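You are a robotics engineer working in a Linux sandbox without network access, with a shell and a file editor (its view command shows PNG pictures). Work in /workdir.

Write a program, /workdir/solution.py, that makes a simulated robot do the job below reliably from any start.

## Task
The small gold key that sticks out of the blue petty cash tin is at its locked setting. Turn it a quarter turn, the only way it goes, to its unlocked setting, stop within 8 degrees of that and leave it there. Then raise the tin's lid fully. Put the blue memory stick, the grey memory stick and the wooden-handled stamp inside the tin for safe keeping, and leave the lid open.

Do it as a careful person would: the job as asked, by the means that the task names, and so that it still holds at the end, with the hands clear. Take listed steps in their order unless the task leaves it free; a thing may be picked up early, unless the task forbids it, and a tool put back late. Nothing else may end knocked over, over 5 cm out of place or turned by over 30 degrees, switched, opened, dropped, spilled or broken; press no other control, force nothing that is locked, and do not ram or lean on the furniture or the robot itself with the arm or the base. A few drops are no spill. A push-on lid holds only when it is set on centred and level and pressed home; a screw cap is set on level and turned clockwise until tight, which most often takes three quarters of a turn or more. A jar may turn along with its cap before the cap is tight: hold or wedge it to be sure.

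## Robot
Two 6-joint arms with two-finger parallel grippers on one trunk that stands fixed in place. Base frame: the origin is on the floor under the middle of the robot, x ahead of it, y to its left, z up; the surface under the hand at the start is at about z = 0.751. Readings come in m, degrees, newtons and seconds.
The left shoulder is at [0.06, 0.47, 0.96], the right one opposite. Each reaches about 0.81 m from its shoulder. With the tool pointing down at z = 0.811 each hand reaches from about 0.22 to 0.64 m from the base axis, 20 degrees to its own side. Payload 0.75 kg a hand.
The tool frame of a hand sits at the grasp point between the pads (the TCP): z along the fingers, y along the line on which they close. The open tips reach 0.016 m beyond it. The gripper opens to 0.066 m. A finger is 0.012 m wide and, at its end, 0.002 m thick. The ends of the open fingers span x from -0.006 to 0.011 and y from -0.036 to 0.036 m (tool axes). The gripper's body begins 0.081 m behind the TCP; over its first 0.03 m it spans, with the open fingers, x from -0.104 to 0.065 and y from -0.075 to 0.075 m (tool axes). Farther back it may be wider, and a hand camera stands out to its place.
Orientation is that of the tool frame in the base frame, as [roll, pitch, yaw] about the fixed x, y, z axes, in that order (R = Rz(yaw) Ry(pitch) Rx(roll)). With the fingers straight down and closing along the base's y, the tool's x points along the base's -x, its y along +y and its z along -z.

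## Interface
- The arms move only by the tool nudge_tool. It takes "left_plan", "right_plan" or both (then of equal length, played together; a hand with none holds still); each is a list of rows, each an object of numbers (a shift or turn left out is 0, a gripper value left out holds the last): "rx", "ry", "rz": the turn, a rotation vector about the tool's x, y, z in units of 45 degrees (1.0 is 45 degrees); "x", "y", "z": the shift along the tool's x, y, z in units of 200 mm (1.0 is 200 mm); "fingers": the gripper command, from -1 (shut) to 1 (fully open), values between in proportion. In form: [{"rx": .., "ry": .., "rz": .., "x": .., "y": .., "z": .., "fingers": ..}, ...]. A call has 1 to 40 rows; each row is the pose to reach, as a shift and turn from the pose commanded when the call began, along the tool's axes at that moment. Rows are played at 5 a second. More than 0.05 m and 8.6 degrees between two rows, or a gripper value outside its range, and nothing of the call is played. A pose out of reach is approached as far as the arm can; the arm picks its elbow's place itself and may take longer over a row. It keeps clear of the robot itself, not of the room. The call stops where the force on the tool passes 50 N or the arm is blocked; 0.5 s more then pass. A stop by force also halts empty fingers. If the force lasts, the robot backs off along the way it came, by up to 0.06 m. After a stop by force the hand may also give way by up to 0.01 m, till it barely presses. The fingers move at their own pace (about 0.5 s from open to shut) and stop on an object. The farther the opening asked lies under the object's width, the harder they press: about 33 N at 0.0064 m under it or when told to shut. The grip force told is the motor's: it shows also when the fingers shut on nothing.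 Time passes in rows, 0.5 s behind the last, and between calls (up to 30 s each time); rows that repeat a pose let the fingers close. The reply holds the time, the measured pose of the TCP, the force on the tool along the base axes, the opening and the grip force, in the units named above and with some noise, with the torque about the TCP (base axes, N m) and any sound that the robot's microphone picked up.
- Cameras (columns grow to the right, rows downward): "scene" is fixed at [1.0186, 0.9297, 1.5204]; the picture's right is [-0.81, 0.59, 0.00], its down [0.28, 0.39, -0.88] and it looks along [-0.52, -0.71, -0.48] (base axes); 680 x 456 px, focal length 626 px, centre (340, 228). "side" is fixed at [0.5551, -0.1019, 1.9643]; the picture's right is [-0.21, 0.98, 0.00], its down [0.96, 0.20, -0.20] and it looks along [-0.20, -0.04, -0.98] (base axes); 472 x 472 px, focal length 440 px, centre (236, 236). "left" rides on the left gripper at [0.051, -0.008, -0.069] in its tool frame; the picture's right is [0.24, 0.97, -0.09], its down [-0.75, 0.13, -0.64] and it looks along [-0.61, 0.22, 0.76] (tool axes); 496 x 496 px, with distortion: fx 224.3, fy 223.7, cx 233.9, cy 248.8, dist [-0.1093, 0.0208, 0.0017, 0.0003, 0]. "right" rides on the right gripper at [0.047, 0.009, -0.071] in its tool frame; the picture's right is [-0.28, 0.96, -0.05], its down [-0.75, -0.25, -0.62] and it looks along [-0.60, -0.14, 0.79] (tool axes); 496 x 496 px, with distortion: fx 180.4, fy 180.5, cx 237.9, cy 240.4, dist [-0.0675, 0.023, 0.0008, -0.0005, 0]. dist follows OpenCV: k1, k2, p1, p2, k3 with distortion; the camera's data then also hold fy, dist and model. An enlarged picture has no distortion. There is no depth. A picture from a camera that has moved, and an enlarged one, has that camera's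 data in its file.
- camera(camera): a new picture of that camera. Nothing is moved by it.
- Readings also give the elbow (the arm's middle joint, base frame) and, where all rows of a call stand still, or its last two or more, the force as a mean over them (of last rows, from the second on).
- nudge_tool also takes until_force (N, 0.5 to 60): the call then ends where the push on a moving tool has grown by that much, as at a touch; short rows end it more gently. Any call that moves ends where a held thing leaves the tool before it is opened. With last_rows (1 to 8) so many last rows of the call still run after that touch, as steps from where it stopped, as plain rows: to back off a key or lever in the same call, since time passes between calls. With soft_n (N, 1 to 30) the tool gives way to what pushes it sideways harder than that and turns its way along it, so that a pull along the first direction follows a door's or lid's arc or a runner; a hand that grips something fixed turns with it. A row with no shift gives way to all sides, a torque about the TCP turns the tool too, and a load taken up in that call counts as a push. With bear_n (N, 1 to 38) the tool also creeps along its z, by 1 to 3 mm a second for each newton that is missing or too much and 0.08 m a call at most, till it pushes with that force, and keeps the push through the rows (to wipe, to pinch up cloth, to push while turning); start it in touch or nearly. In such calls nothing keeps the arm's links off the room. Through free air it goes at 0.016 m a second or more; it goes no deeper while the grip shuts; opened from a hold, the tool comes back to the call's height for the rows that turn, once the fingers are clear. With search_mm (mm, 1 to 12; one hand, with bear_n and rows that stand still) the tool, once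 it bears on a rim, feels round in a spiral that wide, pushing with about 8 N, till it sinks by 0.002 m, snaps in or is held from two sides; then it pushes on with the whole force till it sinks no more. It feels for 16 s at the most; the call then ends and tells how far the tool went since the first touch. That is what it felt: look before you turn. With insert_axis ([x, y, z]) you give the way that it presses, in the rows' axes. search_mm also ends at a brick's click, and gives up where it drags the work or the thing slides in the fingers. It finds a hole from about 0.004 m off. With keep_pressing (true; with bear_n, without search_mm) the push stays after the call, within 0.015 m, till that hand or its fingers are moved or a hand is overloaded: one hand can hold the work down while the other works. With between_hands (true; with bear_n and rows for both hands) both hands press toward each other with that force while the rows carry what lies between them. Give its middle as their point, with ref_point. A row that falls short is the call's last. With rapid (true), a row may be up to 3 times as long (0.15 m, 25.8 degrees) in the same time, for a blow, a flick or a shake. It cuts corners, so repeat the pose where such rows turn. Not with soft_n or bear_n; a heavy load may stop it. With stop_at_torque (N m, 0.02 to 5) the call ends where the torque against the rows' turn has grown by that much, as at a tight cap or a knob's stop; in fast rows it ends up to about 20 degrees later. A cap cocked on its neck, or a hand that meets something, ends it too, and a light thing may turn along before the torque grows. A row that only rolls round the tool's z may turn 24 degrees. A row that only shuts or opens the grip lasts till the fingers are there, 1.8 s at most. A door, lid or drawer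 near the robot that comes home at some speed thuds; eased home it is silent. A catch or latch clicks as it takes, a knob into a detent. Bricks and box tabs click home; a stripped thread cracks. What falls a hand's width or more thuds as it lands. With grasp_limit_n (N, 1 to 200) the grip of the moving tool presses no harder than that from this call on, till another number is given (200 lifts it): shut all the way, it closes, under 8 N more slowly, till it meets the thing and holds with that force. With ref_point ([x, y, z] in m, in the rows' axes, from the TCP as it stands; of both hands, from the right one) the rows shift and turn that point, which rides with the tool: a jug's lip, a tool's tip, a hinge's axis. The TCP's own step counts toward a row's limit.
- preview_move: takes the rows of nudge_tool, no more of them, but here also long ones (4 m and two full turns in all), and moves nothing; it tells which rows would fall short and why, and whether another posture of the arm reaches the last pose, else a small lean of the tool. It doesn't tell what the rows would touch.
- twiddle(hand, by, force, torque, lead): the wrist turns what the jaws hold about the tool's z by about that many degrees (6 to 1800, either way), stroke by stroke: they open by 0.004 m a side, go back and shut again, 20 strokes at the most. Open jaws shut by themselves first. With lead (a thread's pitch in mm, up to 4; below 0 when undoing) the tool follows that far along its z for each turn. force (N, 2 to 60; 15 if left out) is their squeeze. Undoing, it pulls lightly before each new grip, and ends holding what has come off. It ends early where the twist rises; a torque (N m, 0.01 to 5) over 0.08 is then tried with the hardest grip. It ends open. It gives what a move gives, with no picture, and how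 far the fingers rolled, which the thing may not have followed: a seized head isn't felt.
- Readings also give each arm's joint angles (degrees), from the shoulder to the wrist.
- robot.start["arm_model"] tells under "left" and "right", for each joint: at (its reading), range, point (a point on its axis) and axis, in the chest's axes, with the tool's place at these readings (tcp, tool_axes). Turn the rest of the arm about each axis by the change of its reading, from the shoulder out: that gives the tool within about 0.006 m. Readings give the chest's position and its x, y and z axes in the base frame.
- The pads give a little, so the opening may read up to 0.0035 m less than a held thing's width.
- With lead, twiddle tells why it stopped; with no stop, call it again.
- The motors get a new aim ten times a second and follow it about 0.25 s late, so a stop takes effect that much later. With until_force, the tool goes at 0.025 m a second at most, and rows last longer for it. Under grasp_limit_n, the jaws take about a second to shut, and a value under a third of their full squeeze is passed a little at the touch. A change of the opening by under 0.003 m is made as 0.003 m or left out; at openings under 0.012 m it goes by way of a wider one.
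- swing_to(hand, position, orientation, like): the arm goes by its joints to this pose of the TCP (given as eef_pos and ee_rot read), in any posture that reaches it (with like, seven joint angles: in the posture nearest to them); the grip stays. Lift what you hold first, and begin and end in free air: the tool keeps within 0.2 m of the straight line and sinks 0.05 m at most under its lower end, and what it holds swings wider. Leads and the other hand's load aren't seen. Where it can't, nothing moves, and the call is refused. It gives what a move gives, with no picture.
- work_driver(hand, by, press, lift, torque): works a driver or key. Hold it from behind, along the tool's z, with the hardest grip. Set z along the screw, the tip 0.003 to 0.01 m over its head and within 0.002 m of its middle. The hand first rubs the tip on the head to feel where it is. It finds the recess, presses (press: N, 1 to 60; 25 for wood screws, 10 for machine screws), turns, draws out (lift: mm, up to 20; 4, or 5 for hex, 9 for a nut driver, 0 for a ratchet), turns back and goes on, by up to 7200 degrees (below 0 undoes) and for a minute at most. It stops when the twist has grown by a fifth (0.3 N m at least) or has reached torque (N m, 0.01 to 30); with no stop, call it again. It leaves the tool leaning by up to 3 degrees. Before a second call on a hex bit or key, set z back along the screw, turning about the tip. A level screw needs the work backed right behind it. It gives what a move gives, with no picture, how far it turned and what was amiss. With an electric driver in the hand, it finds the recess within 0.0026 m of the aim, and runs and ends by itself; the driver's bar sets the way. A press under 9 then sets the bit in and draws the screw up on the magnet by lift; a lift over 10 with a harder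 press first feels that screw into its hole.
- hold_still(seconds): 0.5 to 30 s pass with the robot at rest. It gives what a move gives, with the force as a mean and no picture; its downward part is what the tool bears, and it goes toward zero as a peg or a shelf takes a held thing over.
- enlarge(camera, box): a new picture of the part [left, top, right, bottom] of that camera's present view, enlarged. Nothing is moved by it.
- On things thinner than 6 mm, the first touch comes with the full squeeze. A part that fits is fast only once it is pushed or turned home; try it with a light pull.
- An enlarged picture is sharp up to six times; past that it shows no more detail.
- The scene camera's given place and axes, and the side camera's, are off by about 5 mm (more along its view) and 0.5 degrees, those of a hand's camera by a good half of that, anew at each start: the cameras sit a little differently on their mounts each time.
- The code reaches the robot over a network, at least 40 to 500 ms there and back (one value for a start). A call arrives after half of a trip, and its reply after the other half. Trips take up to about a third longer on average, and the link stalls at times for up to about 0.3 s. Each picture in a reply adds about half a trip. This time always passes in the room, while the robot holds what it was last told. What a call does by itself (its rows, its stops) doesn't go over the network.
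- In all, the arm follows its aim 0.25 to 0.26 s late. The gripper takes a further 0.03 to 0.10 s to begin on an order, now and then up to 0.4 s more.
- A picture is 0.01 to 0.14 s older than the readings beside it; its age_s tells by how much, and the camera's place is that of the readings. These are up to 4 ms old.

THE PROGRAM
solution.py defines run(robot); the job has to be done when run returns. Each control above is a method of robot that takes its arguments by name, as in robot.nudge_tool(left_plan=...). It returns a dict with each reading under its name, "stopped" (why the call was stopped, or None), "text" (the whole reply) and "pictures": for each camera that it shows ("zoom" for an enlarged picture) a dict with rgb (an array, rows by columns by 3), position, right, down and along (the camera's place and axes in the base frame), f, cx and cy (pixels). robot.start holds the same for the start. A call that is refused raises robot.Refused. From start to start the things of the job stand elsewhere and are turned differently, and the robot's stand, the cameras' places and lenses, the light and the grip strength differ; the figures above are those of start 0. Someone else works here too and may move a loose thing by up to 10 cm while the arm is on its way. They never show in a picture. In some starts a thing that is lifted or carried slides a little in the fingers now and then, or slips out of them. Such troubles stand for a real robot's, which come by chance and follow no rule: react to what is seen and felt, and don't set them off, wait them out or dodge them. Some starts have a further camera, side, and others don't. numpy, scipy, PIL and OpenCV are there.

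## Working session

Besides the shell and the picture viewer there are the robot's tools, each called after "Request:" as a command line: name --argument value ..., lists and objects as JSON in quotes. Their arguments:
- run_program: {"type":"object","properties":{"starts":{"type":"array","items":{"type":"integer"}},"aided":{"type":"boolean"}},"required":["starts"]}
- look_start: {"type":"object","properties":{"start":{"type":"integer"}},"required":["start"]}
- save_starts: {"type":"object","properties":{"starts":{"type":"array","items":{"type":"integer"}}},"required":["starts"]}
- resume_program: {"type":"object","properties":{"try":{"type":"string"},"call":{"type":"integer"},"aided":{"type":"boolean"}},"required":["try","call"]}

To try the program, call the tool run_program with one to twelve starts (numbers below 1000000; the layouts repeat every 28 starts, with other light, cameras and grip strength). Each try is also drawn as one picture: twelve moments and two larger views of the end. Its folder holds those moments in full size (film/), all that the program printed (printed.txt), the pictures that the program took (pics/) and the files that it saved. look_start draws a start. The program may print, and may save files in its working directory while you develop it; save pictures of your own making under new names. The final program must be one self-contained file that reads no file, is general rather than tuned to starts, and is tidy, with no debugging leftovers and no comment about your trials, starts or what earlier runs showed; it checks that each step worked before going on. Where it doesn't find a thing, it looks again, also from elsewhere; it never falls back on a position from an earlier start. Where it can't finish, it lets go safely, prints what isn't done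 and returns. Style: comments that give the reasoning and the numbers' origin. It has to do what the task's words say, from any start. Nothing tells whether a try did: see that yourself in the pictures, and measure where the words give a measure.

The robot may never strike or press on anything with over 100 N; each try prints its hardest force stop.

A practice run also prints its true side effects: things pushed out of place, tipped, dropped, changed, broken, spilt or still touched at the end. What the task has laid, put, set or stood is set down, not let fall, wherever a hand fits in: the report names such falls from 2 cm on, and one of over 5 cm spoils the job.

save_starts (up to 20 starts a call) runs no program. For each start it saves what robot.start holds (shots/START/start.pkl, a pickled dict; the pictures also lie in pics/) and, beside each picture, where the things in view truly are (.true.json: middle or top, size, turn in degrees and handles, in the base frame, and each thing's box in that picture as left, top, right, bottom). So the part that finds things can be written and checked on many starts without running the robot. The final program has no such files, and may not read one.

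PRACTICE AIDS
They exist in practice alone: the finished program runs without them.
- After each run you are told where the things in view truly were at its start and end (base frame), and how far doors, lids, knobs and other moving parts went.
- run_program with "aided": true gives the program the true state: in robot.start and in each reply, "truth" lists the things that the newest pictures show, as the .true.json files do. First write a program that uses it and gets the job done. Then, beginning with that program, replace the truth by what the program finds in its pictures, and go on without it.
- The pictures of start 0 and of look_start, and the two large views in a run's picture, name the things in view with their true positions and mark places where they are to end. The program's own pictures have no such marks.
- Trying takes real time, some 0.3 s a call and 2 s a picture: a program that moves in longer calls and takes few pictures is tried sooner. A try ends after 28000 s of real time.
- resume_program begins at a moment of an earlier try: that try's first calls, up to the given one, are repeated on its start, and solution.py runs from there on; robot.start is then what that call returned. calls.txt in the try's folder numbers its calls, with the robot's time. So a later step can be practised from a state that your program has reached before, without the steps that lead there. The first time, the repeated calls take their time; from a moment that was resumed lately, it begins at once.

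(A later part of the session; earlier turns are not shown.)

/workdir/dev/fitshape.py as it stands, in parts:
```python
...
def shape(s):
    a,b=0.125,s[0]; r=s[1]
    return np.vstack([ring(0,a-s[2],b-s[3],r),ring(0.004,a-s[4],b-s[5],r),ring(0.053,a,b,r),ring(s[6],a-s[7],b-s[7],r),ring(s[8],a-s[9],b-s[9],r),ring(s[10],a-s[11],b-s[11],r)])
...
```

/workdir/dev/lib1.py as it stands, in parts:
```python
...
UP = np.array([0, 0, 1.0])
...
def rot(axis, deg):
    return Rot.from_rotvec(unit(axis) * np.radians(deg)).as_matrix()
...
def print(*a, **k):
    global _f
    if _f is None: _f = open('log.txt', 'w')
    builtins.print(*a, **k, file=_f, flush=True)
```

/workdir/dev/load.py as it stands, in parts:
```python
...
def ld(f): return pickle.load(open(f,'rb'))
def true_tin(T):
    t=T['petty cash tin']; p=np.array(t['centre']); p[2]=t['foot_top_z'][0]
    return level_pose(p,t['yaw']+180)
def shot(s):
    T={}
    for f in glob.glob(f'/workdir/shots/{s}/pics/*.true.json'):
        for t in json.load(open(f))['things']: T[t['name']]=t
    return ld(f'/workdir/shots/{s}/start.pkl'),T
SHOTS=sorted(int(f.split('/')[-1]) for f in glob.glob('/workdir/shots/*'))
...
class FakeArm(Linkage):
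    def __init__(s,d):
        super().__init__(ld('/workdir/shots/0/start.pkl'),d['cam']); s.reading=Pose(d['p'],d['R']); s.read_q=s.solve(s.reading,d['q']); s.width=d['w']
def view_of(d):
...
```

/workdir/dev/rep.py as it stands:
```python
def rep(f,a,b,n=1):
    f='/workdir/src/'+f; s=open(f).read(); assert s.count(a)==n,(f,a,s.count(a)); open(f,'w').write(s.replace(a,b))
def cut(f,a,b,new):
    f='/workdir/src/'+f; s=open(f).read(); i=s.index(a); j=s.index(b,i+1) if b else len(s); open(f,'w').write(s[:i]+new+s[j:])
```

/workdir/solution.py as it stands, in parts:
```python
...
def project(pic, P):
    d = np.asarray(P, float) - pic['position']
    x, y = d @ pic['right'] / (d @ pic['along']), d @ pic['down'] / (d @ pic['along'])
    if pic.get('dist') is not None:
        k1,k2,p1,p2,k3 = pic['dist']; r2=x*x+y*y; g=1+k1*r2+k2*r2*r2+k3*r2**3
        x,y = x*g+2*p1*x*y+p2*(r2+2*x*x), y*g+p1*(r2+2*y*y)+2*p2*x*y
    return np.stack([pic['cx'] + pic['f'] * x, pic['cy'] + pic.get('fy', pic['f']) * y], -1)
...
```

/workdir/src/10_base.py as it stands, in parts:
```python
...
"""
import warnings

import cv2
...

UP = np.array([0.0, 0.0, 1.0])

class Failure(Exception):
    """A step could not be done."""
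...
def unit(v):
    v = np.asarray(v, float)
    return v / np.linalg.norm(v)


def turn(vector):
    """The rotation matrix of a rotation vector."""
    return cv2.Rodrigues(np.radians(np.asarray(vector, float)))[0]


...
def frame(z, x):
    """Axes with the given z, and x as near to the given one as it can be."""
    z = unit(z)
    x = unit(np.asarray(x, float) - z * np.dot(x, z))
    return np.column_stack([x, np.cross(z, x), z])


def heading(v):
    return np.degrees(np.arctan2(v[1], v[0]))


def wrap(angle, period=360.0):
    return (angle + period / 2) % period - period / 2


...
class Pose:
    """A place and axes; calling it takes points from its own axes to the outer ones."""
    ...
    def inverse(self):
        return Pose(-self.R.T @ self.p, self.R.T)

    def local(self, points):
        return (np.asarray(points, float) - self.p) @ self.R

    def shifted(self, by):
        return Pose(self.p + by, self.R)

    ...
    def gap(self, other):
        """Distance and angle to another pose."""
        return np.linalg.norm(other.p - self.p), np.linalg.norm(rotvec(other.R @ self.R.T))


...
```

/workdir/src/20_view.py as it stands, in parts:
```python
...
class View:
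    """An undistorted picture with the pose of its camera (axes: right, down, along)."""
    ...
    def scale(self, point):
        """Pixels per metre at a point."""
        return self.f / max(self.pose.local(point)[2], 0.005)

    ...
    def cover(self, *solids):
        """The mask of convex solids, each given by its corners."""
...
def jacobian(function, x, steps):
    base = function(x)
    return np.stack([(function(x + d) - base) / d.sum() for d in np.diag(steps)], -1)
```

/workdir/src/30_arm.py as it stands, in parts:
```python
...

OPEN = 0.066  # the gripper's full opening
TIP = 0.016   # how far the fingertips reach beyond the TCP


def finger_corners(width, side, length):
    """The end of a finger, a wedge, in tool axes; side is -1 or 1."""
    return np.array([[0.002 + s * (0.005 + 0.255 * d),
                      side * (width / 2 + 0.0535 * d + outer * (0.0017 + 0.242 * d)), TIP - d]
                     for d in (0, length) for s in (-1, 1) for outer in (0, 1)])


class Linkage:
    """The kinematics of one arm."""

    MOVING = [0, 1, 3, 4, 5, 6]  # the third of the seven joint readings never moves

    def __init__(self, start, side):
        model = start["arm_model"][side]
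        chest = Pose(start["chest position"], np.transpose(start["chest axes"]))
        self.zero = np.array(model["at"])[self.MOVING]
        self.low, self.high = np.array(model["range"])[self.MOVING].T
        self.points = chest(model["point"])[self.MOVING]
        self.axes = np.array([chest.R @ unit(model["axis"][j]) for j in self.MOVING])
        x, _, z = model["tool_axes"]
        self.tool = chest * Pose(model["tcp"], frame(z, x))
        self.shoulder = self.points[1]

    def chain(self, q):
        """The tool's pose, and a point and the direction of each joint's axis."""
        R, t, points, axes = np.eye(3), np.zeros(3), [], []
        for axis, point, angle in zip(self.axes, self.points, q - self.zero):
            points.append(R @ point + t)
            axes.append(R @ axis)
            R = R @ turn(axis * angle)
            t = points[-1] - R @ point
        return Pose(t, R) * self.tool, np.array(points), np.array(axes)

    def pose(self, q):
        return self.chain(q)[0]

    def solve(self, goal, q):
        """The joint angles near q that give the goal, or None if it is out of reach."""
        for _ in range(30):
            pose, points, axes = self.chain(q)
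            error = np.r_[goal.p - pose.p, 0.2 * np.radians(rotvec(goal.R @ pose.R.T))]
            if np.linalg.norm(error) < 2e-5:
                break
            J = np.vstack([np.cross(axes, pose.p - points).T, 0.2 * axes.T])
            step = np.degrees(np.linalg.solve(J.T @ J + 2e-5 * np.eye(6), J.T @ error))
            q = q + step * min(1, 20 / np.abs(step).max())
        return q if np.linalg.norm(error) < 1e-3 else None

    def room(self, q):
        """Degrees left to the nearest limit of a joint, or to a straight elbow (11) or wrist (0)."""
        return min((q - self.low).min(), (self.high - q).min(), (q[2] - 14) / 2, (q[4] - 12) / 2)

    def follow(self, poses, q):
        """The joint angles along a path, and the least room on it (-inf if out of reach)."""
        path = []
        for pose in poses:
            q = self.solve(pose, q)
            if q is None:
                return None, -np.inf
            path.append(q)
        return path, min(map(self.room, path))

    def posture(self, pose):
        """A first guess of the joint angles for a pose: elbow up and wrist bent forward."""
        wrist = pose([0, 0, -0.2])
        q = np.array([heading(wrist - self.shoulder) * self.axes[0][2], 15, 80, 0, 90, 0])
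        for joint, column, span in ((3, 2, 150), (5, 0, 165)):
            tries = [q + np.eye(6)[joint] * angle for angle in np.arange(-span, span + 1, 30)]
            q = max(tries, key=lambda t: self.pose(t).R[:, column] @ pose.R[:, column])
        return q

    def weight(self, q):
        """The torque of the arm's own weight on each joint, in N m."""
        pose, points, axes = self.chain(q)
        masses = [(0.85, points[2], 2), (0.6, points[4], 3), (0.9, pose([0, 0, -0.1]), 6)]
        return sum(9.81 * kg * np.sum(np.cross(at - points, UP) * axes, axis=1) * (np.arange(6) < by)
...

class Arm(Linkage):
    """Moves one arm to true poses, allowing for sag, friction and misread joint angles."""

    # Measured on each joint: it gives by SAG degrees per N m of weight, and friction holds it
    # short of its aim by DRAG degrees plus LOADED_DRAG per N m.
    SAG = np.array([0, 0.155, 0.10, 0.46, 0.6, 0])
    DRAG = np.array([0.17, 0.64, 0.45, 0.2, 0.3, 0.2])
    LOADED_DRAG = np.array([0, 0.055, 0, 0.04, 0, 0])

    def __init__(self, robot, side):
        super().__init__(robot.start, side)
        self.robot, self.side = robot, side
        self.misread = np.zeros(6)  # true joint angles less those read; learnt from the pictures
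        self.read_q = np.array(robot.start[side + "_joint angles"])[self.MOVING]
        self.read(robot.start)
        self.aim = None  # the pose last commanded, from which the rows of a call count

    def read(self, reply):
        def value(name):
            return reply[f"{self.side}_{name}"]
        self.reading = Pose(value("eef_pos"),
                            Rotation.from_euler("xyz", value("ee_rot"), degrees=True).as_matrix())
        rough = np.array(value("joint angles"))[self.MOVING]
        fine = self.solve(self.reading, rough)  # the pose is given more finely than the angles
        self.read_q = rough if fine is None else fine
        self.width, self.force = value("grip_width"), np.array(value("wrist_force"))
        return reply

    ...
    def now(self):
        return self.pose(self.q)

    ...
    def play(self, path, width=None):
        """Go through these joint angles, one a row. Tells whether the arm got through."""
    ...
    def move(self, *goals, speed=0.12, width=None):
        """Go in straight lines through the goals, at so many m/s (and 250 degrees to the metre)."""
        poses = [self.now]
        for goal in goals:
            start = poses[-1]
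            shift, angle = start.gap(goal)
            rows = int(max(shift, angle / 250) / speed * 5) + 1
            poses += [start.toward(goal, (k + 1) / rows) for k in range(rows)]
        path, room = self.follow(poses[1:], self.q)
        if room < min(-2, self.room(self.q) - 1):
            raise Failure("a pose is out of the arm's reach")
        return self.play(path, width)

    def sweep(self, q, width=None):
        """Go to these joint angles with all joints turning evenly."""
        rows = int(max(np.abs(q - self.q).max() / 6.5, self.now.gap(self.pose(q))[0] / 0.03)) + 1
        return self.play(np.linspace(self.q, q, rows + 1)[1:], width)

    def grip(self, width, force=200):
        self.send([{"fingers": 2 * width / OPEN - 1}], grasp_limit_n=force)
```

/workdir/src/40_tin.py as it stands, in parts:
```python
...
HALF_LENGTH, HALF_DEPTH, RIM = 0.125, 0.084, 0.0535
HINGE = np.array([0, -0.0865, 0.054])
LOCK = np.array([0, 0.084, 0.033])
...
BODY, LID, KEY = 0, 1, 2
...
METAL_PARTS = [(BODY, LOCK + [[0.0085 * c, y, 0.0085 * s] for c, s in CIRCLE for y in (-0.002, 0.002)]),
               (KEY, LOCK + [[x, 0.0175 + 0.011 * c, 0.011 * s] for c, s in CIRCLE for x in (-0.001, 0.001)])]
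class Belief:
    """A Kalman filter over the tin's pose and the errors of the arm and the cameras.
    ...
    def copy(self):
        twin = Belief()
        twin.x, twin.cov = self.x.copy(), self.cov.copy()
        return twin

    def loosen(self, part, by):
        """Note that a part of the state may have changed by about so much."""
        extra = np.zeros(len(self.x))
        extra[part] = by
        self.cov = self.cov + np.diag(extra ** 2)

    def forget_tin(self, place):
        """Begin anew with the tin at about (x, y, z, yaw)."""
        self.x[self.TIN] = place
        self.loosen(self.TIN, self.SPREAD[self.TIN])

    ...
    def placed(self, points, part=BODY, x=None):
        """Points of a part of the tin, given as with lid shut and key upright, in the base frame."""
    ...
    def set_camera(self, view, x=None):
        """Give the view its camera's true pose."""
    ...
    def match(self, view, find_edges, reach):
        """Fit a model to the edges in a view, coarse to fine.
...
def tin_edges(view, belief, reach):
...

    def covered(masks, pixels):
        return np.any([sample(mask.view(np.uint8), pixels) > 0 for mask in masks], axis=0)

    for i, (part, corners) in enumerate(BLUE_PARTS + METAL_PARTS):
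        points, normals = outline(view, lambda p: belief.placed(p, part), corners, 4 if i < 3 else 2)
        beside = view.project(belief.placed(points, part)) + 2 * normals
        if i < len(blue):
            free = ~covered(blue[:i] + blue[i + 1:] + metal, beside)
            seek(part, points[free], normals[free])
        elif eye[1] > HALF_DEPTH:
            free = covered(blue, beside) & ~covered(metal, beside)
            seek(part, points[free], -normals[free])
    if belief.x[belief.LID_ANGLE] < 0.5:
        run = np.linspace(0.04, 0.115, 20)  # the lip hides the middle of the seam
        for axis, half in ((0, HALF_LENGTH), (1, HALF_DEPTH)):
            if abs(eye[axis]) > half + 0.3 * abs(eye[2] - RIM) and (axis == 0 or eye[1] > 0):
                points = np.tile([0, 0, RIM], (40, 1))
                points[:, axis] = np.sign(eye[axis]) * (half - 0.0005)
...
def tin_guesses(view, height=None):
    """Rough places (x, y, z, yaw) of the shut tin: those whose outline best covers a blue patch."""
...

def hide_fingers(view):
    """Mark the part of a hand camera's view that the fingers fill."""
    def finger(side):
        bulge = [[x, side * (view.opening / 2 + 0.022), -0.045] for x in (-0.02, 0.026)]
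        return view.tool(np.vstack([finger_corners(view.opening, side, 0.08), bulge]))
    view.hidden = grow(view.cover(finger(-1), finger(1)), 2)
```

View /workdir/dev/m1.png

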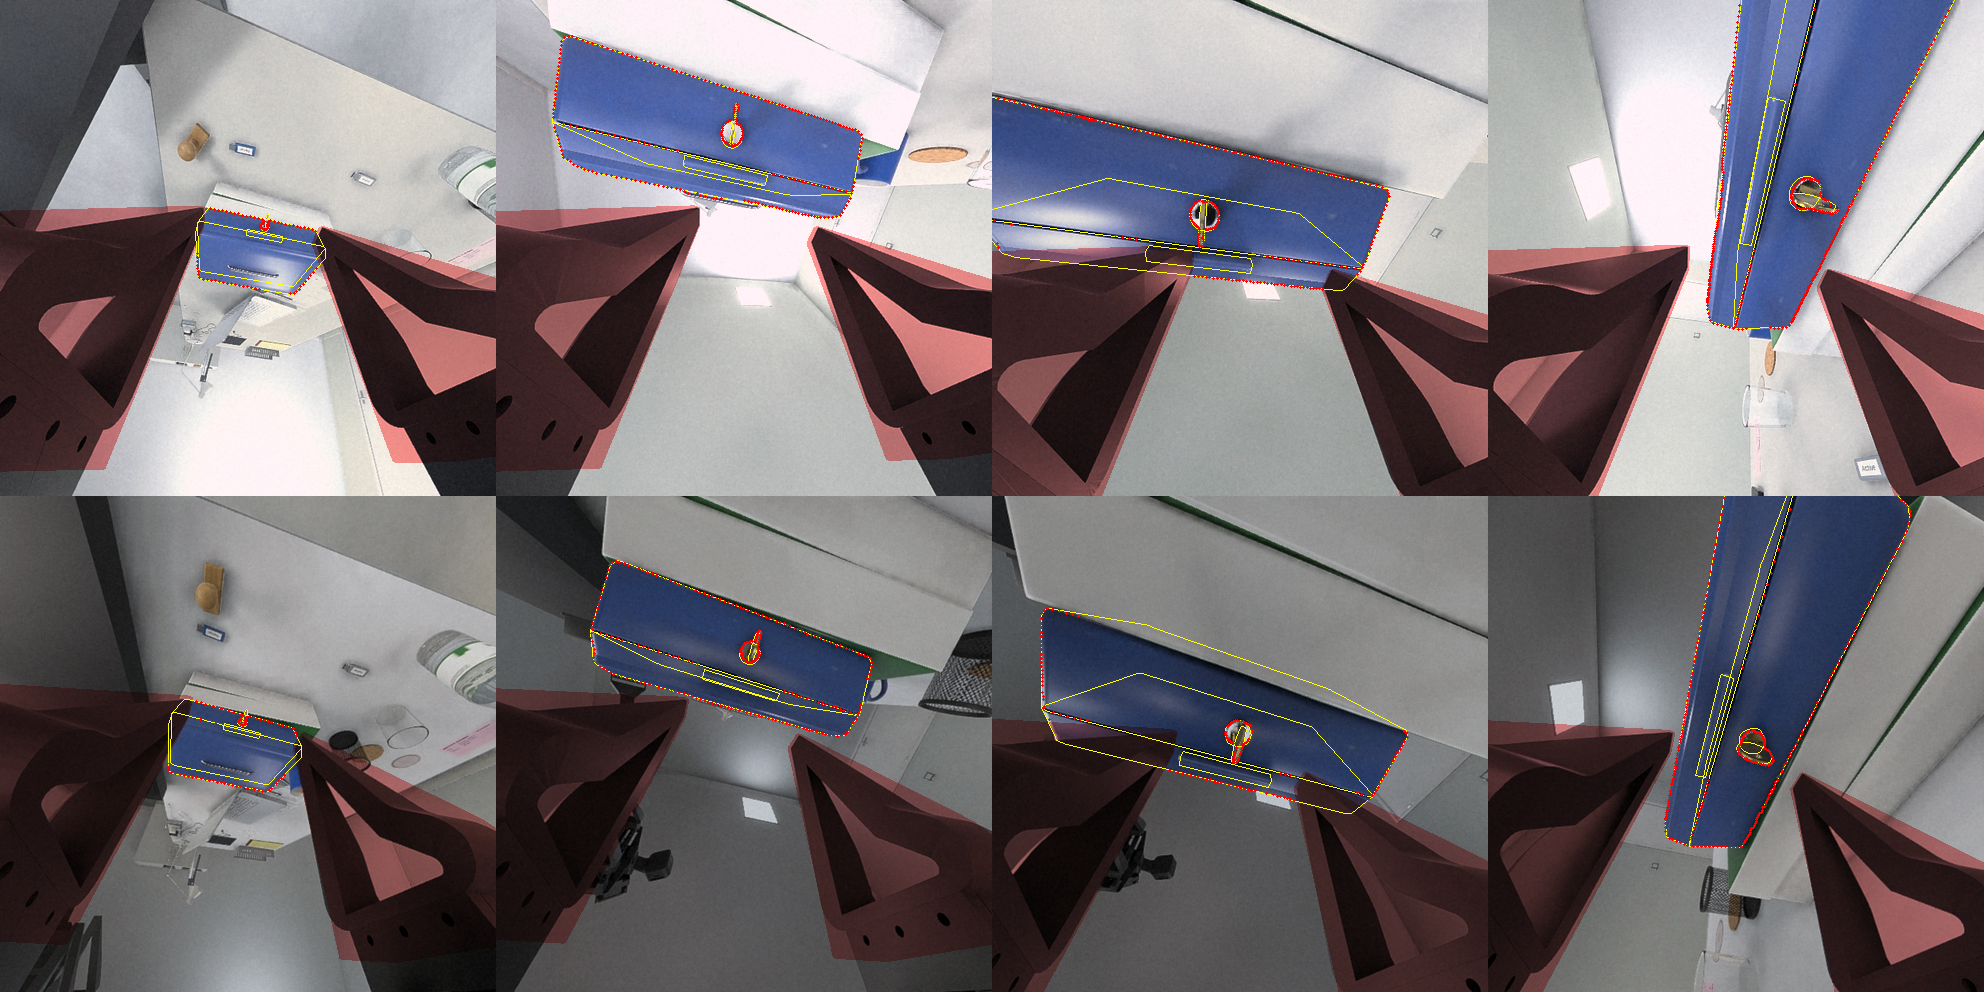

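```bash
cd /workdir; python3 - <<'EOF'
exec(open('/workdir/dev/rep.py').read())
rep('30_arm.py','[[0.002 + s * (0.005','[[PAD_X + s * (0.005')
rep('30_arm.py','TIP = 0.016   # how far the fingertips reach beyond the TCP\n','TIP = 0.016    # how far the fingertips reach beyond the TCP\nPAD_X = 0.003  # the middle of the pads lies this far along the tool\'s x\n')
rep('30_arm.py','OPEN = 0.066  #','OPEN = 0.066   #')
rep('40_tin.py','''            free = ~covered(blue[:i] + blue[i + 1:] + metal, beside)
''','''            free = ~covered(blue[:i] + blue[i + 1:] + metal, beside)
            free &= (points[:, 2] > 0.005) | (eye[2] > 0.005)  # from below, its stand hides the foot
''')
EOF
cat > dev/t_reach.py <<'EOF'
exec(open('/workdir/dev/load.py').read())
X,Y=np.eye(3)[:2]; L0=frame(-Y,-UP)
def tool(tip,R): return Pose(tip-R@[PAD_X,0,TIP],R)
for s in range(28):
    st,T=shot(s); t=true_tin(T); a=Linkage(st,'left' if t.p[1]>-.25 else 'right'); o=[]
    for al in(-16,-8,0,8,16,24):
        R=rot(X,al)@L0; g=LOCK+[0,.008,0]
        ps=[t*tool(g+Y*.04,R)]+[t*tool(g,rot(Y,k)@R) for k in(0,30,60,90,112)]
        o.append(a.follow(ps,a.posture(ps[0]))[1])
    o2=[]
    for pit,yaw in((20,0),(20,30),(20,-30),(0,0),(0,30),(-15,0),(-15,30),(0,45),(20,45)):
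        ps=[t*tool(HINGE+rot(X,d)@[0,.172,.001],rot(UP,yaw*min(d/90,1))@rot(X,pit*min(d/60,1))@rot(Y,90)@L0) for d in range(0,106,15)]
        o2.append(a.follow(ps,a.posture(ps[0]))[1])
    print(s,np.round(o),np.round(o2))
EOF
python3 dev/t_reach.py | sed 's/  */ /g'
```

```text
0 [12. 17. 20. 15. 9. 2.] [-inf 4. -inf -inf 0. -1. 5. -61. -1.]
1 [11. 16. 20. 14. 8. 1.] [-inf 4. -inf -inf -0. -inf 6. -65. -0.]
2 [18. 21. 24. 22. 17. 12.] [-inf 1. -inf 14. -13. 14. -8. -71. -3.]
3 [ 9. 14. 17. 11. 5. -4.] [-inf 4. -inf 6. 4. 6. 13. -33. -0.]
4 [-10. -3. -1. 2. 6. 12.] [ 2. -130. -inf 5. -68. 14. -44. -87. -126.]
5 [ 9. 14. 17. 11. 5. -4.] [ 11. 5. -inf 19. 10. 18. 19. -5. -2.]
6 [15. 20. 24. 20. 15. 9.] [-inf 1. -inf 13. -10. 11. -7. -69. -3.]
7 [16. 20. 24. 21. 16. 11.] [ 14. -1. -inf 17. 2. 20. -2. -51. -17.]
8 [11. 15. 19. 14. 8. 1.] [-inf 3. -inf 8. 2. 6. 7. -48. -2.]
9 [16. 18. 22. 21. 17. 12.] [ 12. -1. -inf 15. -6. 19. -6. -58. -19.]
10 [ 7. 11. 15. 8. 1. -12.] [-inf 4. -inf -inf 1. -inf 10. -51. 2.]
11 [12. 17. 20. 15. 9. 2.] [-inf 4. -inf 7. 2. 7. 9. -49. -1.]
12 [-21. -16. -10. -3. 6. 17.] [ 7. -92. 26. 16. -34. 26. -25. -62. -102.]
13 [16. 20. 24. 19. 14. 8.] [-inf 2. -inf 11. -1. 10. -3. -68. -1.]
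14 [ 8. 13. 16. 10. 3. -6.] [-inf 5. -inf -inf 3. -inf 12. -37. 0.]
15 [13. 18. 22. 17. 11. 5.] [-inf 2. -inf 10. 1. 8. -0. -61. -2.]
16 [15. 20. 24. 19. 14. 8.] [-inf 1. -inf 16. 2. 15. 1. -55. -3.]
17 [13. 18. 22. 17. 12. 6.] [-inf 2. -inf 4. -6. 3. -5. -74. -2.]
18 [-inf -inf -inf -inf -inf -inf] [ -4. -4. -inf -4. -4. -4. -4. -4. -4.]
19 [ 7. 12. 15. 9. 2. -8.] [-inf 6. -inf 11. 7. 10. 16. -13. -1.]
20 [11. 15. 19. 13. 7. -1.] [-inf 5. -inf 9. 4. 10. 14. -30. 0.]
21 [ 9. 14. 17. 12. 5. -3.] [-inf 4. -inf 11. 5. 10. 15. -27. -0.]
22 [ 8. 12. 15. 9. 2. -8.] [-inf 6. -inf 10. 7. 10. 16. -13. -1.]
23 [19. 21. 25. 23. 18. 13.] [ 16. -0. -inf 17. 5. 22. 0. -48. -17.]
24 [12. 17. 20. 15. 9. 2.] [-inf 3. -inf 11. 3. 10. 8. -46. -2.]
25 [11. 16. 19. 14. 8. 1.] [-inf -inf -inf -inf -3. -inf -0. -85. -inf]
26 [ 9. 14. 17. 12. 5. -4.] [-inf 5. -inf 5. 4. 6. 13. -32. 0.]
27 [ 8. 14. 19. 15. 8. 1.] [22. 14. 13. 22. 21. 18. 22. 15. 4.]
```

```bash
cd /workdir; python3 - <<'EOF'
exec(open('/workdir/dev/rep.py').read())
cut('30_arm.py','class Linkage:','class Arm(Linkage):','''class Linkage:
    """The kinematics of one arm: waist, shoulder, elbow and a wrist whose three axes meet."""

    # The joints' axes with all of them at zero, where forearm and hand point straight up.
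    AXES = np.array([-UP, Y, Y, -UP, Y, -UP])

    def __init__(self, start, side):
        model = start["arm_model"][side]
        self.low, self.high = np.delete(model["range"], 2, 0).T  # the third reading never moves
        shoulder, elbow, wrist = np.array(model["point"])[[1, 3, 5]]
        self.lengths = np.linalg.norm([elbow - shoulder, wrist - elbow, model["tcp"] - wrist], axis=1)
        self.shoulder = shoulder + start["chest position"]
        # The upper arm is cranked, so the arm is straight where the elbow reads this angle.
        bend = np.degrees(np.arccos(unit(elbow - shoulder) @ unit(wrist - elbow)))
        self.crank = model["at"][3] - bend

    def chain(self, q):
        """The tool's pose, and a point and the direction of each joint's axis."""
        upper, fore, hand = self.lengths
        links = [0 * UP, rot(Y, self.crank) @ UP * upper, UP * fore, 0 * UP, 0 * UP, UP * hand]
        R, points, axes = np.eye(3), [self.shoulder], []
        for axis, angle, link in zip(self.AXES, q, links):
            axes.append(R @ axis)
            R = R @ turn(axis * angle)
            points.append(points[-1] + R @ link)
        return Pose(points[-1], R), np.array(points[:-1]), np.array(axes)

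    def pose(self, q):
        return self.chain(q)[0]

    def solve(self, poses):
        """The joint angles along a path, elbow up and wrist bent forward; NaN out of reach."""
        upper, fore, hand = self.lengths
        R = np.array([pose.R for pose in poses])
        wrist = np.array([pose.p for pose in poses]) - hand * R[:, :, 2] - self.shoulder
        far = np.linalg.norm(wrist, axis=1)
        waist = np.arctan2(wrist[:, 1], wrist[:, 0])
        bend = np.arccos(np.clip((far ** 2 - upper ** 2 - fore ** 2) / (2 * upper * fore), -1, 1))
        lean = np.arccos(wrist[:, 2] / far) - np.arctan2(fore * np.sin(bend), upper + fore * np.cos(bend))
        M = Rotation.from_euler("ZY", np.c_[waist, lean + bend]).inv().as_matrix() @ R
        q = np.c_[-waist, lean, bend, -np.arctan2(M[:, 1, 2], M[:, 0, 2]),
                  np.arccos(np.clip(M[:, 2, 2], -1, 1)), -np.arctan2(M[:, 2, 1], -M[:, 2, 0])]
        q = np.degrees(np.unwrap(q, axis=0)) + [0, -self.crank, self.crank, 0, 0, 0]
        return np.where(far[:, None] < upper + fore, q, np.nan)

    def room(self, path):
        """The fewest degrees left on a path to a joint's limit, or to a straight elbow or wrist."""
        if np.isnan(path).any():
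            return -np.inf
        return min((path - self.low).min(), (self.high - path).min(),
                   (path[:, 2].min() - self.crank - 4) / 3, (path[:, 4].min() - 12) / 2)

    def weight(self, q):
        """The torque of the arm's own weight on each joint, in N m."""
        pose, points, axes = self.chain(q)
        masses = [(0.85, points[2], 2), (0.6, points[4], 3), (0.9, pose([0, 0, -0.1]), 6)]
        return sum(9.81 * kg * np.sum(np.cross(at - points, UP) * axes, axis=1) * (np.arange(6) < by)
                   for kg, at, by in masses)


''')
rep('30_arm.py','''        self.read_q = np.array(robot.start[side + "_joint angles"])[self.MOVING]
''','')
cut('30_arm.py','        rough = np.array(value("joint angles"))','        self.width, self.force','        self.read_q = self.solve([self.reading], stretch=True)[0]\n')
rep('30_arm.py','''def solve(self, poses):
        """The joint angles along a path, elbow up and wrist bent forward; NaN out of reach."""''','''def solve(self, poses):
        """The joint angles along a path, elbow up; out of reach, those of the arm stretched that way."""''')
rep('30_arm.py',', stretch=True','')
rep('30_arm.py','''        q = np.degrees(np.unwrap(q, axis=0)) + [0, -self.crank, self.crank, 0, 0, 0]
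        return np.where(far[:, None] < upper + fore, q, np.nan)
''','''        return np.degrees(np.unwrap(q, axis=0)) + [0, -self.crank, self.crank, 0, 0, 0]
''')
rep('30_arm.py','''        if np.isnan(path).any():
            return -np.inf
''','')
rep('30_arm.py','(path[:, 2].min() - self.crank - 4) / 3','(path[:, 2].min() - self.crank - 9) / 3')
rep('30_arm.py','''        path, room = self.follow(poses[1:], self.q)
        if room < min(-2, self.room(self.q) - 1):
            raise Failure("a pose is out of the arm's reach")
        return self.play(path, width)
''','''        path = self.solve(poses)
        if self.room(path) < min(-2.5, self.room(path[:1])):
            raise Failure("a pose is out of the arm's reach")
        return self.play(path[1:], width)
''')
rep('10_base.py','UP = np.array([0.0, 0.0, 1.0])','X, Y, UP = np.eye(3)')
s=open('/workdir/dev/load.py').read().replace("s.solve(s.reading,d['q'])","s.solve([s.reading])[0]"); open('/workdir/dev/load.py','w').write(s)
EOF
python3 - <<'EOF'
exec(open('/workdir/dev/load.py').read())
for s in (0,5,18):
    st,T=shot(s)
    for side in('left','right'):
        a=Linkage(st,side); p=Pose(st[side+'_eef_pos'],Rotation.from_euler('xyz',st[side+'_ee_rot'],degrees=True).as_matrix()); q=a.solve([p])[0]
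        print(a.lengths,round(a.crank,2),a.shoulder,(q-np.delete(st[side+'_joint angles'],2)).round(2),np.round(a.pose(q).gap(p),5))
for f in glob.glob('/workdir/runs/009_start32/h_*.pkl'):
    d=ld(f); print((FakeArm(d).read_q-d['q']).round(2))
EOF
```

```text
[0.3059 0.3    0.1998] 11.23 [0.0599 0.4699 0.9603] [-0.03 -0.09  0.05 -0.02 -0.02 -0.04] [0. 0.]
[0.3058 0.3    0.1997] 11.23 [ 0.0599 -0.4701  0.9603] [ 0.04 -0.02  0.12 -0.21 -0.1  -0.3 ] [0. 0.]
[0.3059 0.3    0.1997] 11.22 [0.06   0.47   0.9599] [ 0.01  0.01 -0.03 -0.02 -0.04 -0.  ] [0. 0.]
[0.3059 0.3001 0.1997] 11.21 [ 0.06   -0.47    0.9599] [ 0.14 -0.02 -0.05 -0.21 -0.02 -0.3 ] [0. 0.]
[0.3059 0.3    0.1998] 11.22 [0.06   0.47   0.9599] [-0.05  0.   -0.04 -0.   -0.06 -0.05] [0. 0.]
[0.3059 0.3    0.1997] 11.22 [ 0.06   -0.47    0.9599] [-71.32  -0.05   0.05   0.01  -0.1  -71.12] [0. 0.]
[-0.02 -0.02  0.06 -0.04 -0.07  0.01]
[-0.03  0.02  0.03 -0.06 -0.05  0.07]
[-0.02 -0.01  0.06  0.01 -0.09  0.02]
[-0.01  0.07  0.01  0.    0.11  0.01]
[-0.01  0.05  0.    0.01 -0.08  0.02]
[-0.03  0.05  0.    0.02  0.05  0.01]
[-0.01  0.05  0.02  0.09  0.1  -0.06]
[-0.03  0.04  0.02 -0.07 -0.07  0.08]
```

```bash
cd /workdir; cat > src/60_job.py <<'EOF'
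# ---------------------------------------------------------------- the job

FACING = frame(-Y, -UP)  # in the tin's axes: fingers toward its front, hand camera below them


def tips_at(point, R):
    """The tool pose with these axes that puts the middle of the fingertips at a point."""
    return Pose(point - R @ [PAD_X, 0, TIP], R)


class Job:
    def __init__(self, robot):
        self.robot = robot
        self.lenses = robot.start["pictures"]
        self.fixed = [name for name in ("scene", "side") if name in self.lenses]
        self.belief = Belief()
        self.arm = None
        self.looked_from = None

    # ------------------------------------------------------------ looking

    def picture(self, kind, point=None, radius=None):
        """A sharp, undistorted view from a camera: all of it, or of what is around a point."""
        name = self.arm.side if kind == "hand" else kind
        lens = self.lenses[name]
        size = np.array(lens["rgb"].shape[1::-1])
        box = np.r_[0, 0, size]
        if point is not None:
            eye = Pose(lens["position"], np.column_stack([lens[k] for k in ("right", "down", "along")]))
            if kind == "hand":
                eye = self.arm.now * self.arm.at_start.inverse() * eye
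            x, y, depth = eye.local(point)
            if depth > 0.01:
                half = size * np.clip(lens["f"] * radius / depth / size[1], 1 / 12, 0.5)
                middle = np.array([x, y]) * lens["f"] / depth + [lens["cx"], lens["cy"]]
                middle = np.clip(middle, half, size - half)
                box = np.r_[middle - half, middle + half]
        reply = self.robot.enlarge(camera=name, box=[int(round(edge)) for edge in box])
        view = self.belief.set_camera(View(reply["pictures"]["zoom"], kind, self.arm))
        if kind == "hand":
            hide_fingers(view)
        return view

    def believe(self, belief):
        self.belief = belief
        if self.arm:
            self.arm.misread = belief.x[belief.JOINTS].copy()

    def track(self, view, least=0.45):
        """Update the belief from a view of the tin. Tells whether the tin was as expected."""
        belief = self.belief
        if view.kind == "hand":
            # Play in the joints changes their misreading a little as they move.
            moved = np.abs(view.read_q - self.looked_from).max()
            belief.loosen(belief.JOINTS, min(0.1 + 0.01 * moved, 0.35))
            self.looked_from = view.read_q
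        marks = [LOCK, [0, HALF_DEPTH, RIM]]
        J = jacobian(lambda x: belief.set_camera(view, x).project(belief.placed(marks, [BODY, LID], x)),
                     belief.x, belief.SPREAD * 0.01)
        spread = np.sqrt(np.einsum("mik,kl,mil->m", J, belief.cov, J).max())
        fitted, share = belief.match(view, tin_edges, min(2.5 * spread + 6, 60))
        if share >= least:
            self.believe(fitted)
        self.belief.set_camera(view)
        return share >= least

    def search_tin(self, view, height=None):
        """Find the shut tin anywhere in a view. Tells whether it is there."""
        fits = []
        for guess in tin_guesses(view, height):
            for half_turn in (0, 180):
                belief = self.belief.copy()
                belief.forget_tin(guess + [0, 0, 0, half_turn])
                belief, share = belief.match(view, tin_edges, 0.03 * view.scale(guess[:3]))
                fits.append((share + 0.3 * key_side_evidence(view, belief), share, belief))
            if share > 0.65:
                break
        if not fits:
            return False
        _, share, belief = max(fits, key=lambda fit: fit[0])
        if share > 0.45:
            self.believe(belief)
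        return share > 0.45

    def find_tin(self):
        for name in self.fixed:
            if self.search_tin(View(self.lenses[name], name)) or self.search_tin(self.picture(name)):
                # Begin again with a closer view, where the key's side shows for certain.
                rough, middle = self.belief, self.belief.placed([0, 0, 0.04])
                self.belief = Belief()
                if not self.search_tin(self.picture(name, middle, 0.17)):
                    self.belief = rough
                return
        raise Failure("the tin wasn't found")

    # ------------------------------------------------------------ moving

    def choose(self, options, arm=None):
        """The best of (cost, poses, label): cheap, with room for the joints and clear of things."""
        arm = arm or self.arm
        best, least = None, np.inf
        for cost, poses, label in sorted(options, key=lambda option: option[0]):
            if cost >= least:
                break
            cost += max(0, 5 - arm.room(arm.solve(poses()))) ** 2
            if cost < least:
                best, least = label, cost
        return best, least

    def go(self, *goals, **how):
        if not self.arm.move(*goals, **how):
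            raise Failure("the arm met something on its way")

    def settle(self, goal, within=0.001):
        """Work the hand up to a pose against the joints' friction."""
        for _ in range(3):
            if self.arm.now.gap(goal)[0] < within:
                break
            self.go(goal)

    # ------------------------------------------------------------ the key

    def key_pose(self, lean, angle, back=0.0):
        """The hand on the key's bow, turned by an angle about the lock and drawn back from it.

        Flat pads may pivot on the bow, so the hand may lean in its plane, by one angle before
        the turn and another after it. Leaning out of that plane is a last resort for reach.
        """
        before, after, skew = lean
        pivot, skew = np.interp(angle, [0, 90], [before, after]), np.interp(angle, [45, 90], [skew, 0])
        R = rot(Y, angle) @ rot(UP, skew) @ rot(X, pivot) @ FACING
        return tips_at(self.belief.placed(LOCK + Y * (0.008 + back)), self.belief.tin.R @ R)

    def plan_key(self, arm):
        leans = [(before, after, skew) for before in range(-16, 33, 8) for after in range(-24, 25, 8)
                 for skew in (0, 3, -3, 6, -6, 9, -9)]
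        return self.choose([(abs(lean[0]) / 8 + abs(lean[1]) / 8 + abs(lean[0] - lean[1]) / 8 + lean[2] ** 2 / 4,
                             lambda lean=lean: [self.key_pose(lean, angle, back) for angle, back in
                                                ((0, 0.03), (0, 0), (25, 0), (50, 0), (75, 0), (110, 0), (90, 0.03))],
                             lean) for lean in leans], arm)

    def take_arm(self):
        """Take the arm that can best turn the key, and find how its camera sits."""
        self.arm = min((Arm(self.robot, side) for side in ("left", "right")),
                       key=lambda arm: self.plan_key(arm)[1])
        self.looked_from = self.arm.read_q
        self.calibrate(self.picture("hand"))

    def calibrate(self, view):
        """Learn from a view with the fingers open: the camera's seat by them, the rest by the tin."""
        if self.belief.spread(self.belief.CAMERA["hand"])[0] > 0.002:
            fitted, share = self.belief.match(view, finger_edges, 0.12 * view.f)
            if share > 0.7:
                self.believe(fitted)
            hide_fingers(self.belief.set_camera(view))
        return self.track(view)

    def viewpoint(self, place, pitch):
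        """A reachable pose near a place (in the tin's axes), facing the tin and pitched down."""
        tin = self.belief.tin
        home = unit((self.arm.shoulder - tin(place)) * [1, 1, 0])
        options = []
        for more, yaw, nearer in itertools.product(range(-30, 31, 10), range(-40, 61, 10), (0, 0.03, 0.06, 0.1)):
            pose = Pose(tin(place) + home * nearer, tin.R @ rot(UP, yaw) @ rot(X, pitch + more) @ FACING)
            options.append(((more / 15) ** 2 + (yaw / 20) ** 2 + (nearer / 0.04) ** 2, lambda pose=pose: [pose], pose))
        return self.choose(options)[0]

    def sweep_to(self, pose, width=None):
        if not self.arm.sweep(self.arm.solve([pose])[0], width):
            raise Failure("the arm met something on its way")

    def check_tin(self):
        """Look at the shut tin from the hand; if it has been moved, find it again."""
        view = self.picture("hand")
        if not (self.track(view) or self.search_tin(view, self.belief.tin.p[2])):
            raise Failure("the tin is lost from sight")

    def turn_key(self):
        self.sweep_to(self.viewpoint([-0.03, 0.22, 0.24], 70))
        self.calibrate(self.picture("hand"))
        self.sweep_to(self.viewpoint([0, 0.165, 0.1], 25))
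        self.check_tin()
        lean, _ = self.plan_key(self.arm)
        self.go(self.key_pose(lean, 0, 0.03), width=0.04)
        self.check_tin()
        self.go(self.key_pose(lean, 0), speed=0.04)
        self.settle(self.key_pose(lean, 0))
        self.check_tin()
        self.settle(self.key_pose(lean, 0))
        self.arm.grip(0, 20)
        self.go(*[self.key_pose(lean, angle) for angle in range(0, 109, 6)])
        self.go(*[self.key_pose(lean, angle) for angle in (102, 96)])
        self.arm.grip(0.02)
        self.go(self.key_pose(lean, 90, 0.03), speed=0.06)
        self.belief.x[self.belief.KEY_ANGLE] = 90
        self.belief.loosen(self.belief.KEY_ANGLE, 10)
        self.belief.loosen(self.belief.TIN, [0.003, 0.003, 0, 2])
        self.check_tin()

    # ------------------------------------------------------------ the lid

    def lip_pose(self, lean, angle, back=0.0):
        """The shut fingertips in the corner under the lid's lip, with the lid at an angle."""
        pitch, yaw_shut, yaw_open = lean
        R = (rot(UP, np.interp(angle, [20, 100], [yaw_shut, yaw_open]))
             @ rot(X, np.interp(angle, [10, 70], [0, pitch])) @ rot(Y, 90) @ FACING)
        pose = tips_at(self.belief.placed(HINGE + rot(X, angle) @ [0, 0.171, 0.0005]), self.belief.tin.R @ R)
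        return pose.shifted(-pose.R[:, 2] * back)

    def plan_lid(self):
        leans = itertools.product(range(-20, 31, 10), range(-16, 33, 8), range(-30, 51, 10))
        return self.choose([(((lean[0] - 10) / 15) ** 2 + (lean[1] / 12) ** 2 + (lean[2] / 20) ** 2,
                             lambda lean=lean: [self.lip_pose(lean, 0, 0.03)]
                             + [self.lip_pose(lean, angle) for angle in range(0, 106, 15)],
                             lean) for lean in leans])[0]

    def raise_lid(self):
        lean = self.plan_lid()
        self.go(self.lip_pose(lean, -1.8, 0.035), width=0)
        self.check_tin()
        self.go(self.lip_pose(lean, -1.8), speed=0.04)
        self.settle(self.lip_pose(lean, -1.8))
        for first, last in ((0, 10), (12, 40), (42, 70), (72, 94)):
            self.go(*[self.lip_pose(lean, angle) for angle in range(first, last + 1, 2)])
            self.belief.x[self.belief.LID_ANGLE] = last
            self.belief.loosen(self.belief.LID_ANGLE, 5)
            self.belief.loosen(self.belief.TIN, [0.002, 0.002, 0, 1])
            self.track(self.picture("hand"))
        self.go(self.lip_pose(lean, 94, 0.04))
        self.go(self.lip_pose(lean, 94, 0.15).shifted(UP * 0.02), width=OPEN)
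        self.belief.x[self.belief.LID_ANGLE] = 103
        self.belief.loosen(self.belief.LID_ANGLE, 5)
        self.track(self.picture("hand"))


EOF
python3 - <<'EOF'
exec(open('/workdir/dev/rep.py').read())
rep('10_base.py','import warnings\n','import itertools\nimport warnings\n')
rep('30_arm.py','''        self.read(robot.start)
''','''        self.read(robot.start)
        self.at_start = self.reading
''')
rep('40_tin.py','''    def forget_tin(self''','''    def spread(self, part):
        return np.sqrt(np.diag(self.cov)[part])

    def forget_tin(self''')
rep('40_tin.py','''def hide_fingers(view):''','''def key_side_evidence(view, belief):
    """From 0 to 1: how far gold shows at the key's place, and no blue at the lock's."""
    lock, key = (belief.set_camera(view).cover(belief.placed(corners, part)) for part, corners in METAL_PARTS)
    if belief.tin.local(view.pose.p)[1] < 0 or not (lock.any() and key.any()):
        return 0.25  # seen from behind, there's no telling
    return (np.mean(view.blue[lock] < 0.12) + np.mean(view.warm[key] > 0.1)) / 2


def hide_fingers(view):''')
EOF
cat > dev/hooks.py <<'EOF'


# ---- development hooks
import pickle as _pk, traceback as _tb, sys as _sys
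np.set_printoptions(precision=4, suppress=True, linewidth=250)
_S = dict(n=0, truth={}, t=0, calls=0, log=None)
def log(*a):
    if _S['log'] is None: _S['log'] = open('log.txt', 'w')
    _S['log'].write(' '.join(' '.join(map(str, a)).split()) + '\n'); _S['log'].flush()
def _who(k=2):
    f = _sys._getframe(k); o = []
    while f and len(o) < 3:
        if f.f_code.co_name not in ('w', 'go', 'move', 'play', 'send', 'sweep', 'sweep_to', 'run', '<genexpr>', '<lambda>') and f.f_code.co_filename == log.__code__.co_filename: o.append(f.f_code.co_name)
        f = f.f_back
    return '<'.join(o[:2])
class _Robot:
    def __init__(s, r): s._r = r; s.start = r.start; s.Refused = r.Refused; s._t(r.start)
    def _t(s, r):
        for t in r.get('truth') or []: _S['truth'][t['name']] = t
        _S['t'] = r.get('t', _S['t']); _S['last'] = r
    def __getattr__(s, k):
        def call(**kw):
            try: r = getattr(s._r, k)(**kw)
            except s.Refused as e: log('REFUSED', k, e); raise
            _S['calls'] += 1; s._t(r)
            x = [l for l in r['text'].split('\n') if l.startswith('heard')]
            if x or r['stopped']: log('!!', k, r['stopped'], x)
            return r
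        return call
def _wrap(cls, name, after):
    f = getattr(cls, name)
    def w(self, *a, **k):
        r = f(self, *a, **k); after(self, r, *a, **k); return r
    setattr(cls, name, w)
def _play(s, r, path, *a, **k):
    g = s.pose(path[-1]); n = s.now
    log(f"c{_S['calls']} t{_S['t']:.0f} play {_who()} n={len(path)} p={n.p.round(3)} err={((n.p-g.p)*1000).round(1)} {n.gap(g)[1]:.1f}d q={s.q.round(0)} F={s.force.round(0)} w={s.width}")
    _S.setdefault('moves', []).append(dict(path=np.array(path), q=s.q, F=s.force, who=_who(), ok=r))
_wrap(Arm, 'play', _play)
_wrap(Arm, 'grip', lambda s, r, *a, **k: log(f"c{_S['calls']} grip {a} w={s.width} gf={_S['last'].get(s.side+'_finger_force')} p={s.now.p} F={s.force.round(0)}"))
def _pic(j, v, kind, *a, **k):
    _S['n'] += 1; v.n = _S['n']; arm = j.arm
    pic = dict(_S['last']['pictures']['zoom'])
    d = dict(pic=pic, cam=arm.side if kind == 'hand' else kind, truth=dict(_S['truth']), now=_S['last'].get('truth'), x=j.belief.x.copy(), cov=j.belief.cov.copy(), who=_who())
    if arm: d.update(p=arm.reading.p, R=arm.reading.R, q=arm.read_q, w=arm.width)
    _pk.dump(d, open('v%02d.pkl' % v.n, 'wb')); log(f"c{_S['calls']} PIC v{v.n:02d} {kind} {_who()}")
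_wrap(Job, 'picture', _pic)
def _truth():
    T = _S['truth']
    if 'petty cash tin' not in T: return ''
    t = T['petty cash tin']; g = lambda n: T.get(n, {}).get('now')
    return f"TRUE {t['centre'][:2]} {t['foot_top_z'][0]} {wrap(t['yaw']+180)} tilt{t['tilt']} lid {g('petty cash tin lid')} lock {g('petty cash tin lock')}"
def _match(b, r, v, fe, reach):
    f, q = r; o = ''
    if v.kind == 'hand':
        t0 = b.tin.inverse() * b.set_camera(v).tool; t1 = f.tin.inverse() * f.set_camera(v).tool
        o = f"tip {(t1([PAD_X,0,TIP])*1000).round(1)} innov {((t1.p-t0.p)*1000).round(1)} dq {f.x[:6].round(1)}"
    log(f"   match {fe.__name__[:3]} r{reach:.0f} q={q:.2f} tin {f.x[6:9].round(3)} {f.x[9]:.1f} s{f.x[10]:.3f} lid {f.x[11]:.1f} key {f.x[12]:.1f} {o} {_truth()}")
_wrap(Belief, 'match', _match)
_wrap(Job, 'choose', lambda j, r, *a, **k: log('   choose', _who(), r[0] if isinstance(r[0], tuple) and not isinstance(r[0][0], Pose) else '', round(r[1], 1)))
_run = run
def run(robot):
    try: _run(_Robot(robot))
    except BaseException: log('CRASH', _tb.format_exc()); raise
    finally:
        log('END t', _S['t'], 'calls', _S['calls'], 'pics', _S['n']); _pk.dump(_S.get('moves'), open('moves.pkl', 'wb'))
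EOF
cat > dev/e8.py <<'EOF'
def run(robot):
    j = Job(robot); j.find_tin(); j.take_arm()
    j.picture('scene', j.arm.now([0,0,-0.08]), 0.13)
    j.turn_key()
    j.picture('scene', j.arm.now([0,0,-0.08]), 0.15); j.picture('side', j.arm.now([0,0,-0.08]), 0.15)
    j.raise_lid()
EOF
cat src/*.py dev/e8.py dev/hooks.py > solution.py; python3 -c "import solution"
cat > dev/t_job.py <<'EOF'
exec(open('/workdir/dev/load.py').read())
for s in SHOTS:
    st,T=shot(s); t=true_tin(T)
    class Rb: start=st
    j=Job(Rb); t0=time.time(); ok=j.search_tin(View(st['pictures']['scene'],'scene'))
    j.arm=min((Arm(Rb,sd) for sd in('left','right')),key=lambda a:j.plan_key(a)[1])
    if s<28 or abs(wrap(j.belief.x[9]-heading(t.R[:,0])))>3: print(s,ok,round(wrap(j.belief.x[9]-heading(t.R[:,0]))),j.arm.side,j.plan_key(j.arm)[0],round(j.plan_key(j.arm)[1],1),j.plan_lid(),round(time.time()-t0,1))
EOF
python3 dev/t_job.py
```

```text
0 True -1 left (0, 0, 0) 0.0 (10, 0, 10) 0.6
1 True 0 left (0, 0, 0) 0.0 (0, 0, 10) 0.6
2 True 179 left (24, 24, 0) 882.1 (10, -16, -10) 1.5
3 True -180 left (0, 24, 0) 997.3 (10, -16, -10) 1.5
4 True 0 left (16, 0, 0) 4.0 (10, 0, -10) 0.6
5 True -1 left (0, 0, 0) 0.0 (10, 0, 0) 0.8
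6 True 0 left (0, 0, 0) 0.0 (10, 0, 10) 0.6
7 True 0 left (0, 0, 0) 0.0 (10, 0, 0) 0.5
8 True -1 left (0, 0, 0) 0.0 (10, 0, 10) 0.5
9 True 0 left (0, 0, 0) 0.0 (10, 0, 0) 0.5
10 True -179 left (0, 24, 0) 986.4 (10, -16, -10) 1.4
11 True 179 left (0, 24, 0) 950.5 (20, -16, -10) 2.5
12 True -180 left (32, 24, 0) 1046.0 (0, -16, -10) 1.5
13 True 0 left (0, 0, 0) 0.0 (10, 0, 10) 0.5
14 True 0 left (0, 0, 0) 0.0 (0, 0, 10) 0.6
15 True 0 left (0, 0, 0) 0.0 (10, 0, 10) 0.5
16 True 0 left (0, 0, 0) 0.0 (10, 0, 10) 0.5
17 True 0 left (0, 0, 0) 0.0 (10, 0, 10) 0.5
18 True 0 right (16, -24, 6) 26.8 (10, 16, 0) 1.1
19 True 0 left (0, 0, 0) 0.0 (10, 0, 10) 0.5
20 True -180 left (0, 24, 0) 982.6 (20, -16, -10) 1.4
21 True 0 left (0, 0, 0) 0.0 (10, 0, 10) 0.5
22 True 0 left (0, 0, 0) 0.0 (10, 0, 10) 1.6
23 True 0 left (0, 0, 0) 0.0 (10, 0, 0) 0.5
24 True 0 left (0, 0, 0) 0.0 (10, 0, 10) 0.5
25 True -180 left (16, 24, 0) 902.1 (10, -16, -10) 1.5
26 True 0 left (0, 0, 0) 0.0 (10, 0, 10) 0.5
27 True 0 right (0, 0, 0) 0.0 (10, 0, 0) 0.8
1000 True 180 left (0, 24, 0) 990.6 (20, -16, -10) 1.4
1001 True -180 left (0, 24, 0) 992.9 (20, -16, -10) 1.4
1003 True -180 left (16, 24, 0) 916.3 (10, -16, -10) 1.4
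1004 True -180 left (0, 24, 0) 981.0 (10, -16, -10) 1.4
1006 True -180 left (0, 24, 0) 978.9 (20, -16, -10) 1.4
1008 True 179 left (16, 24, 0) 879.9 (10, -16, -10) 1.4
```

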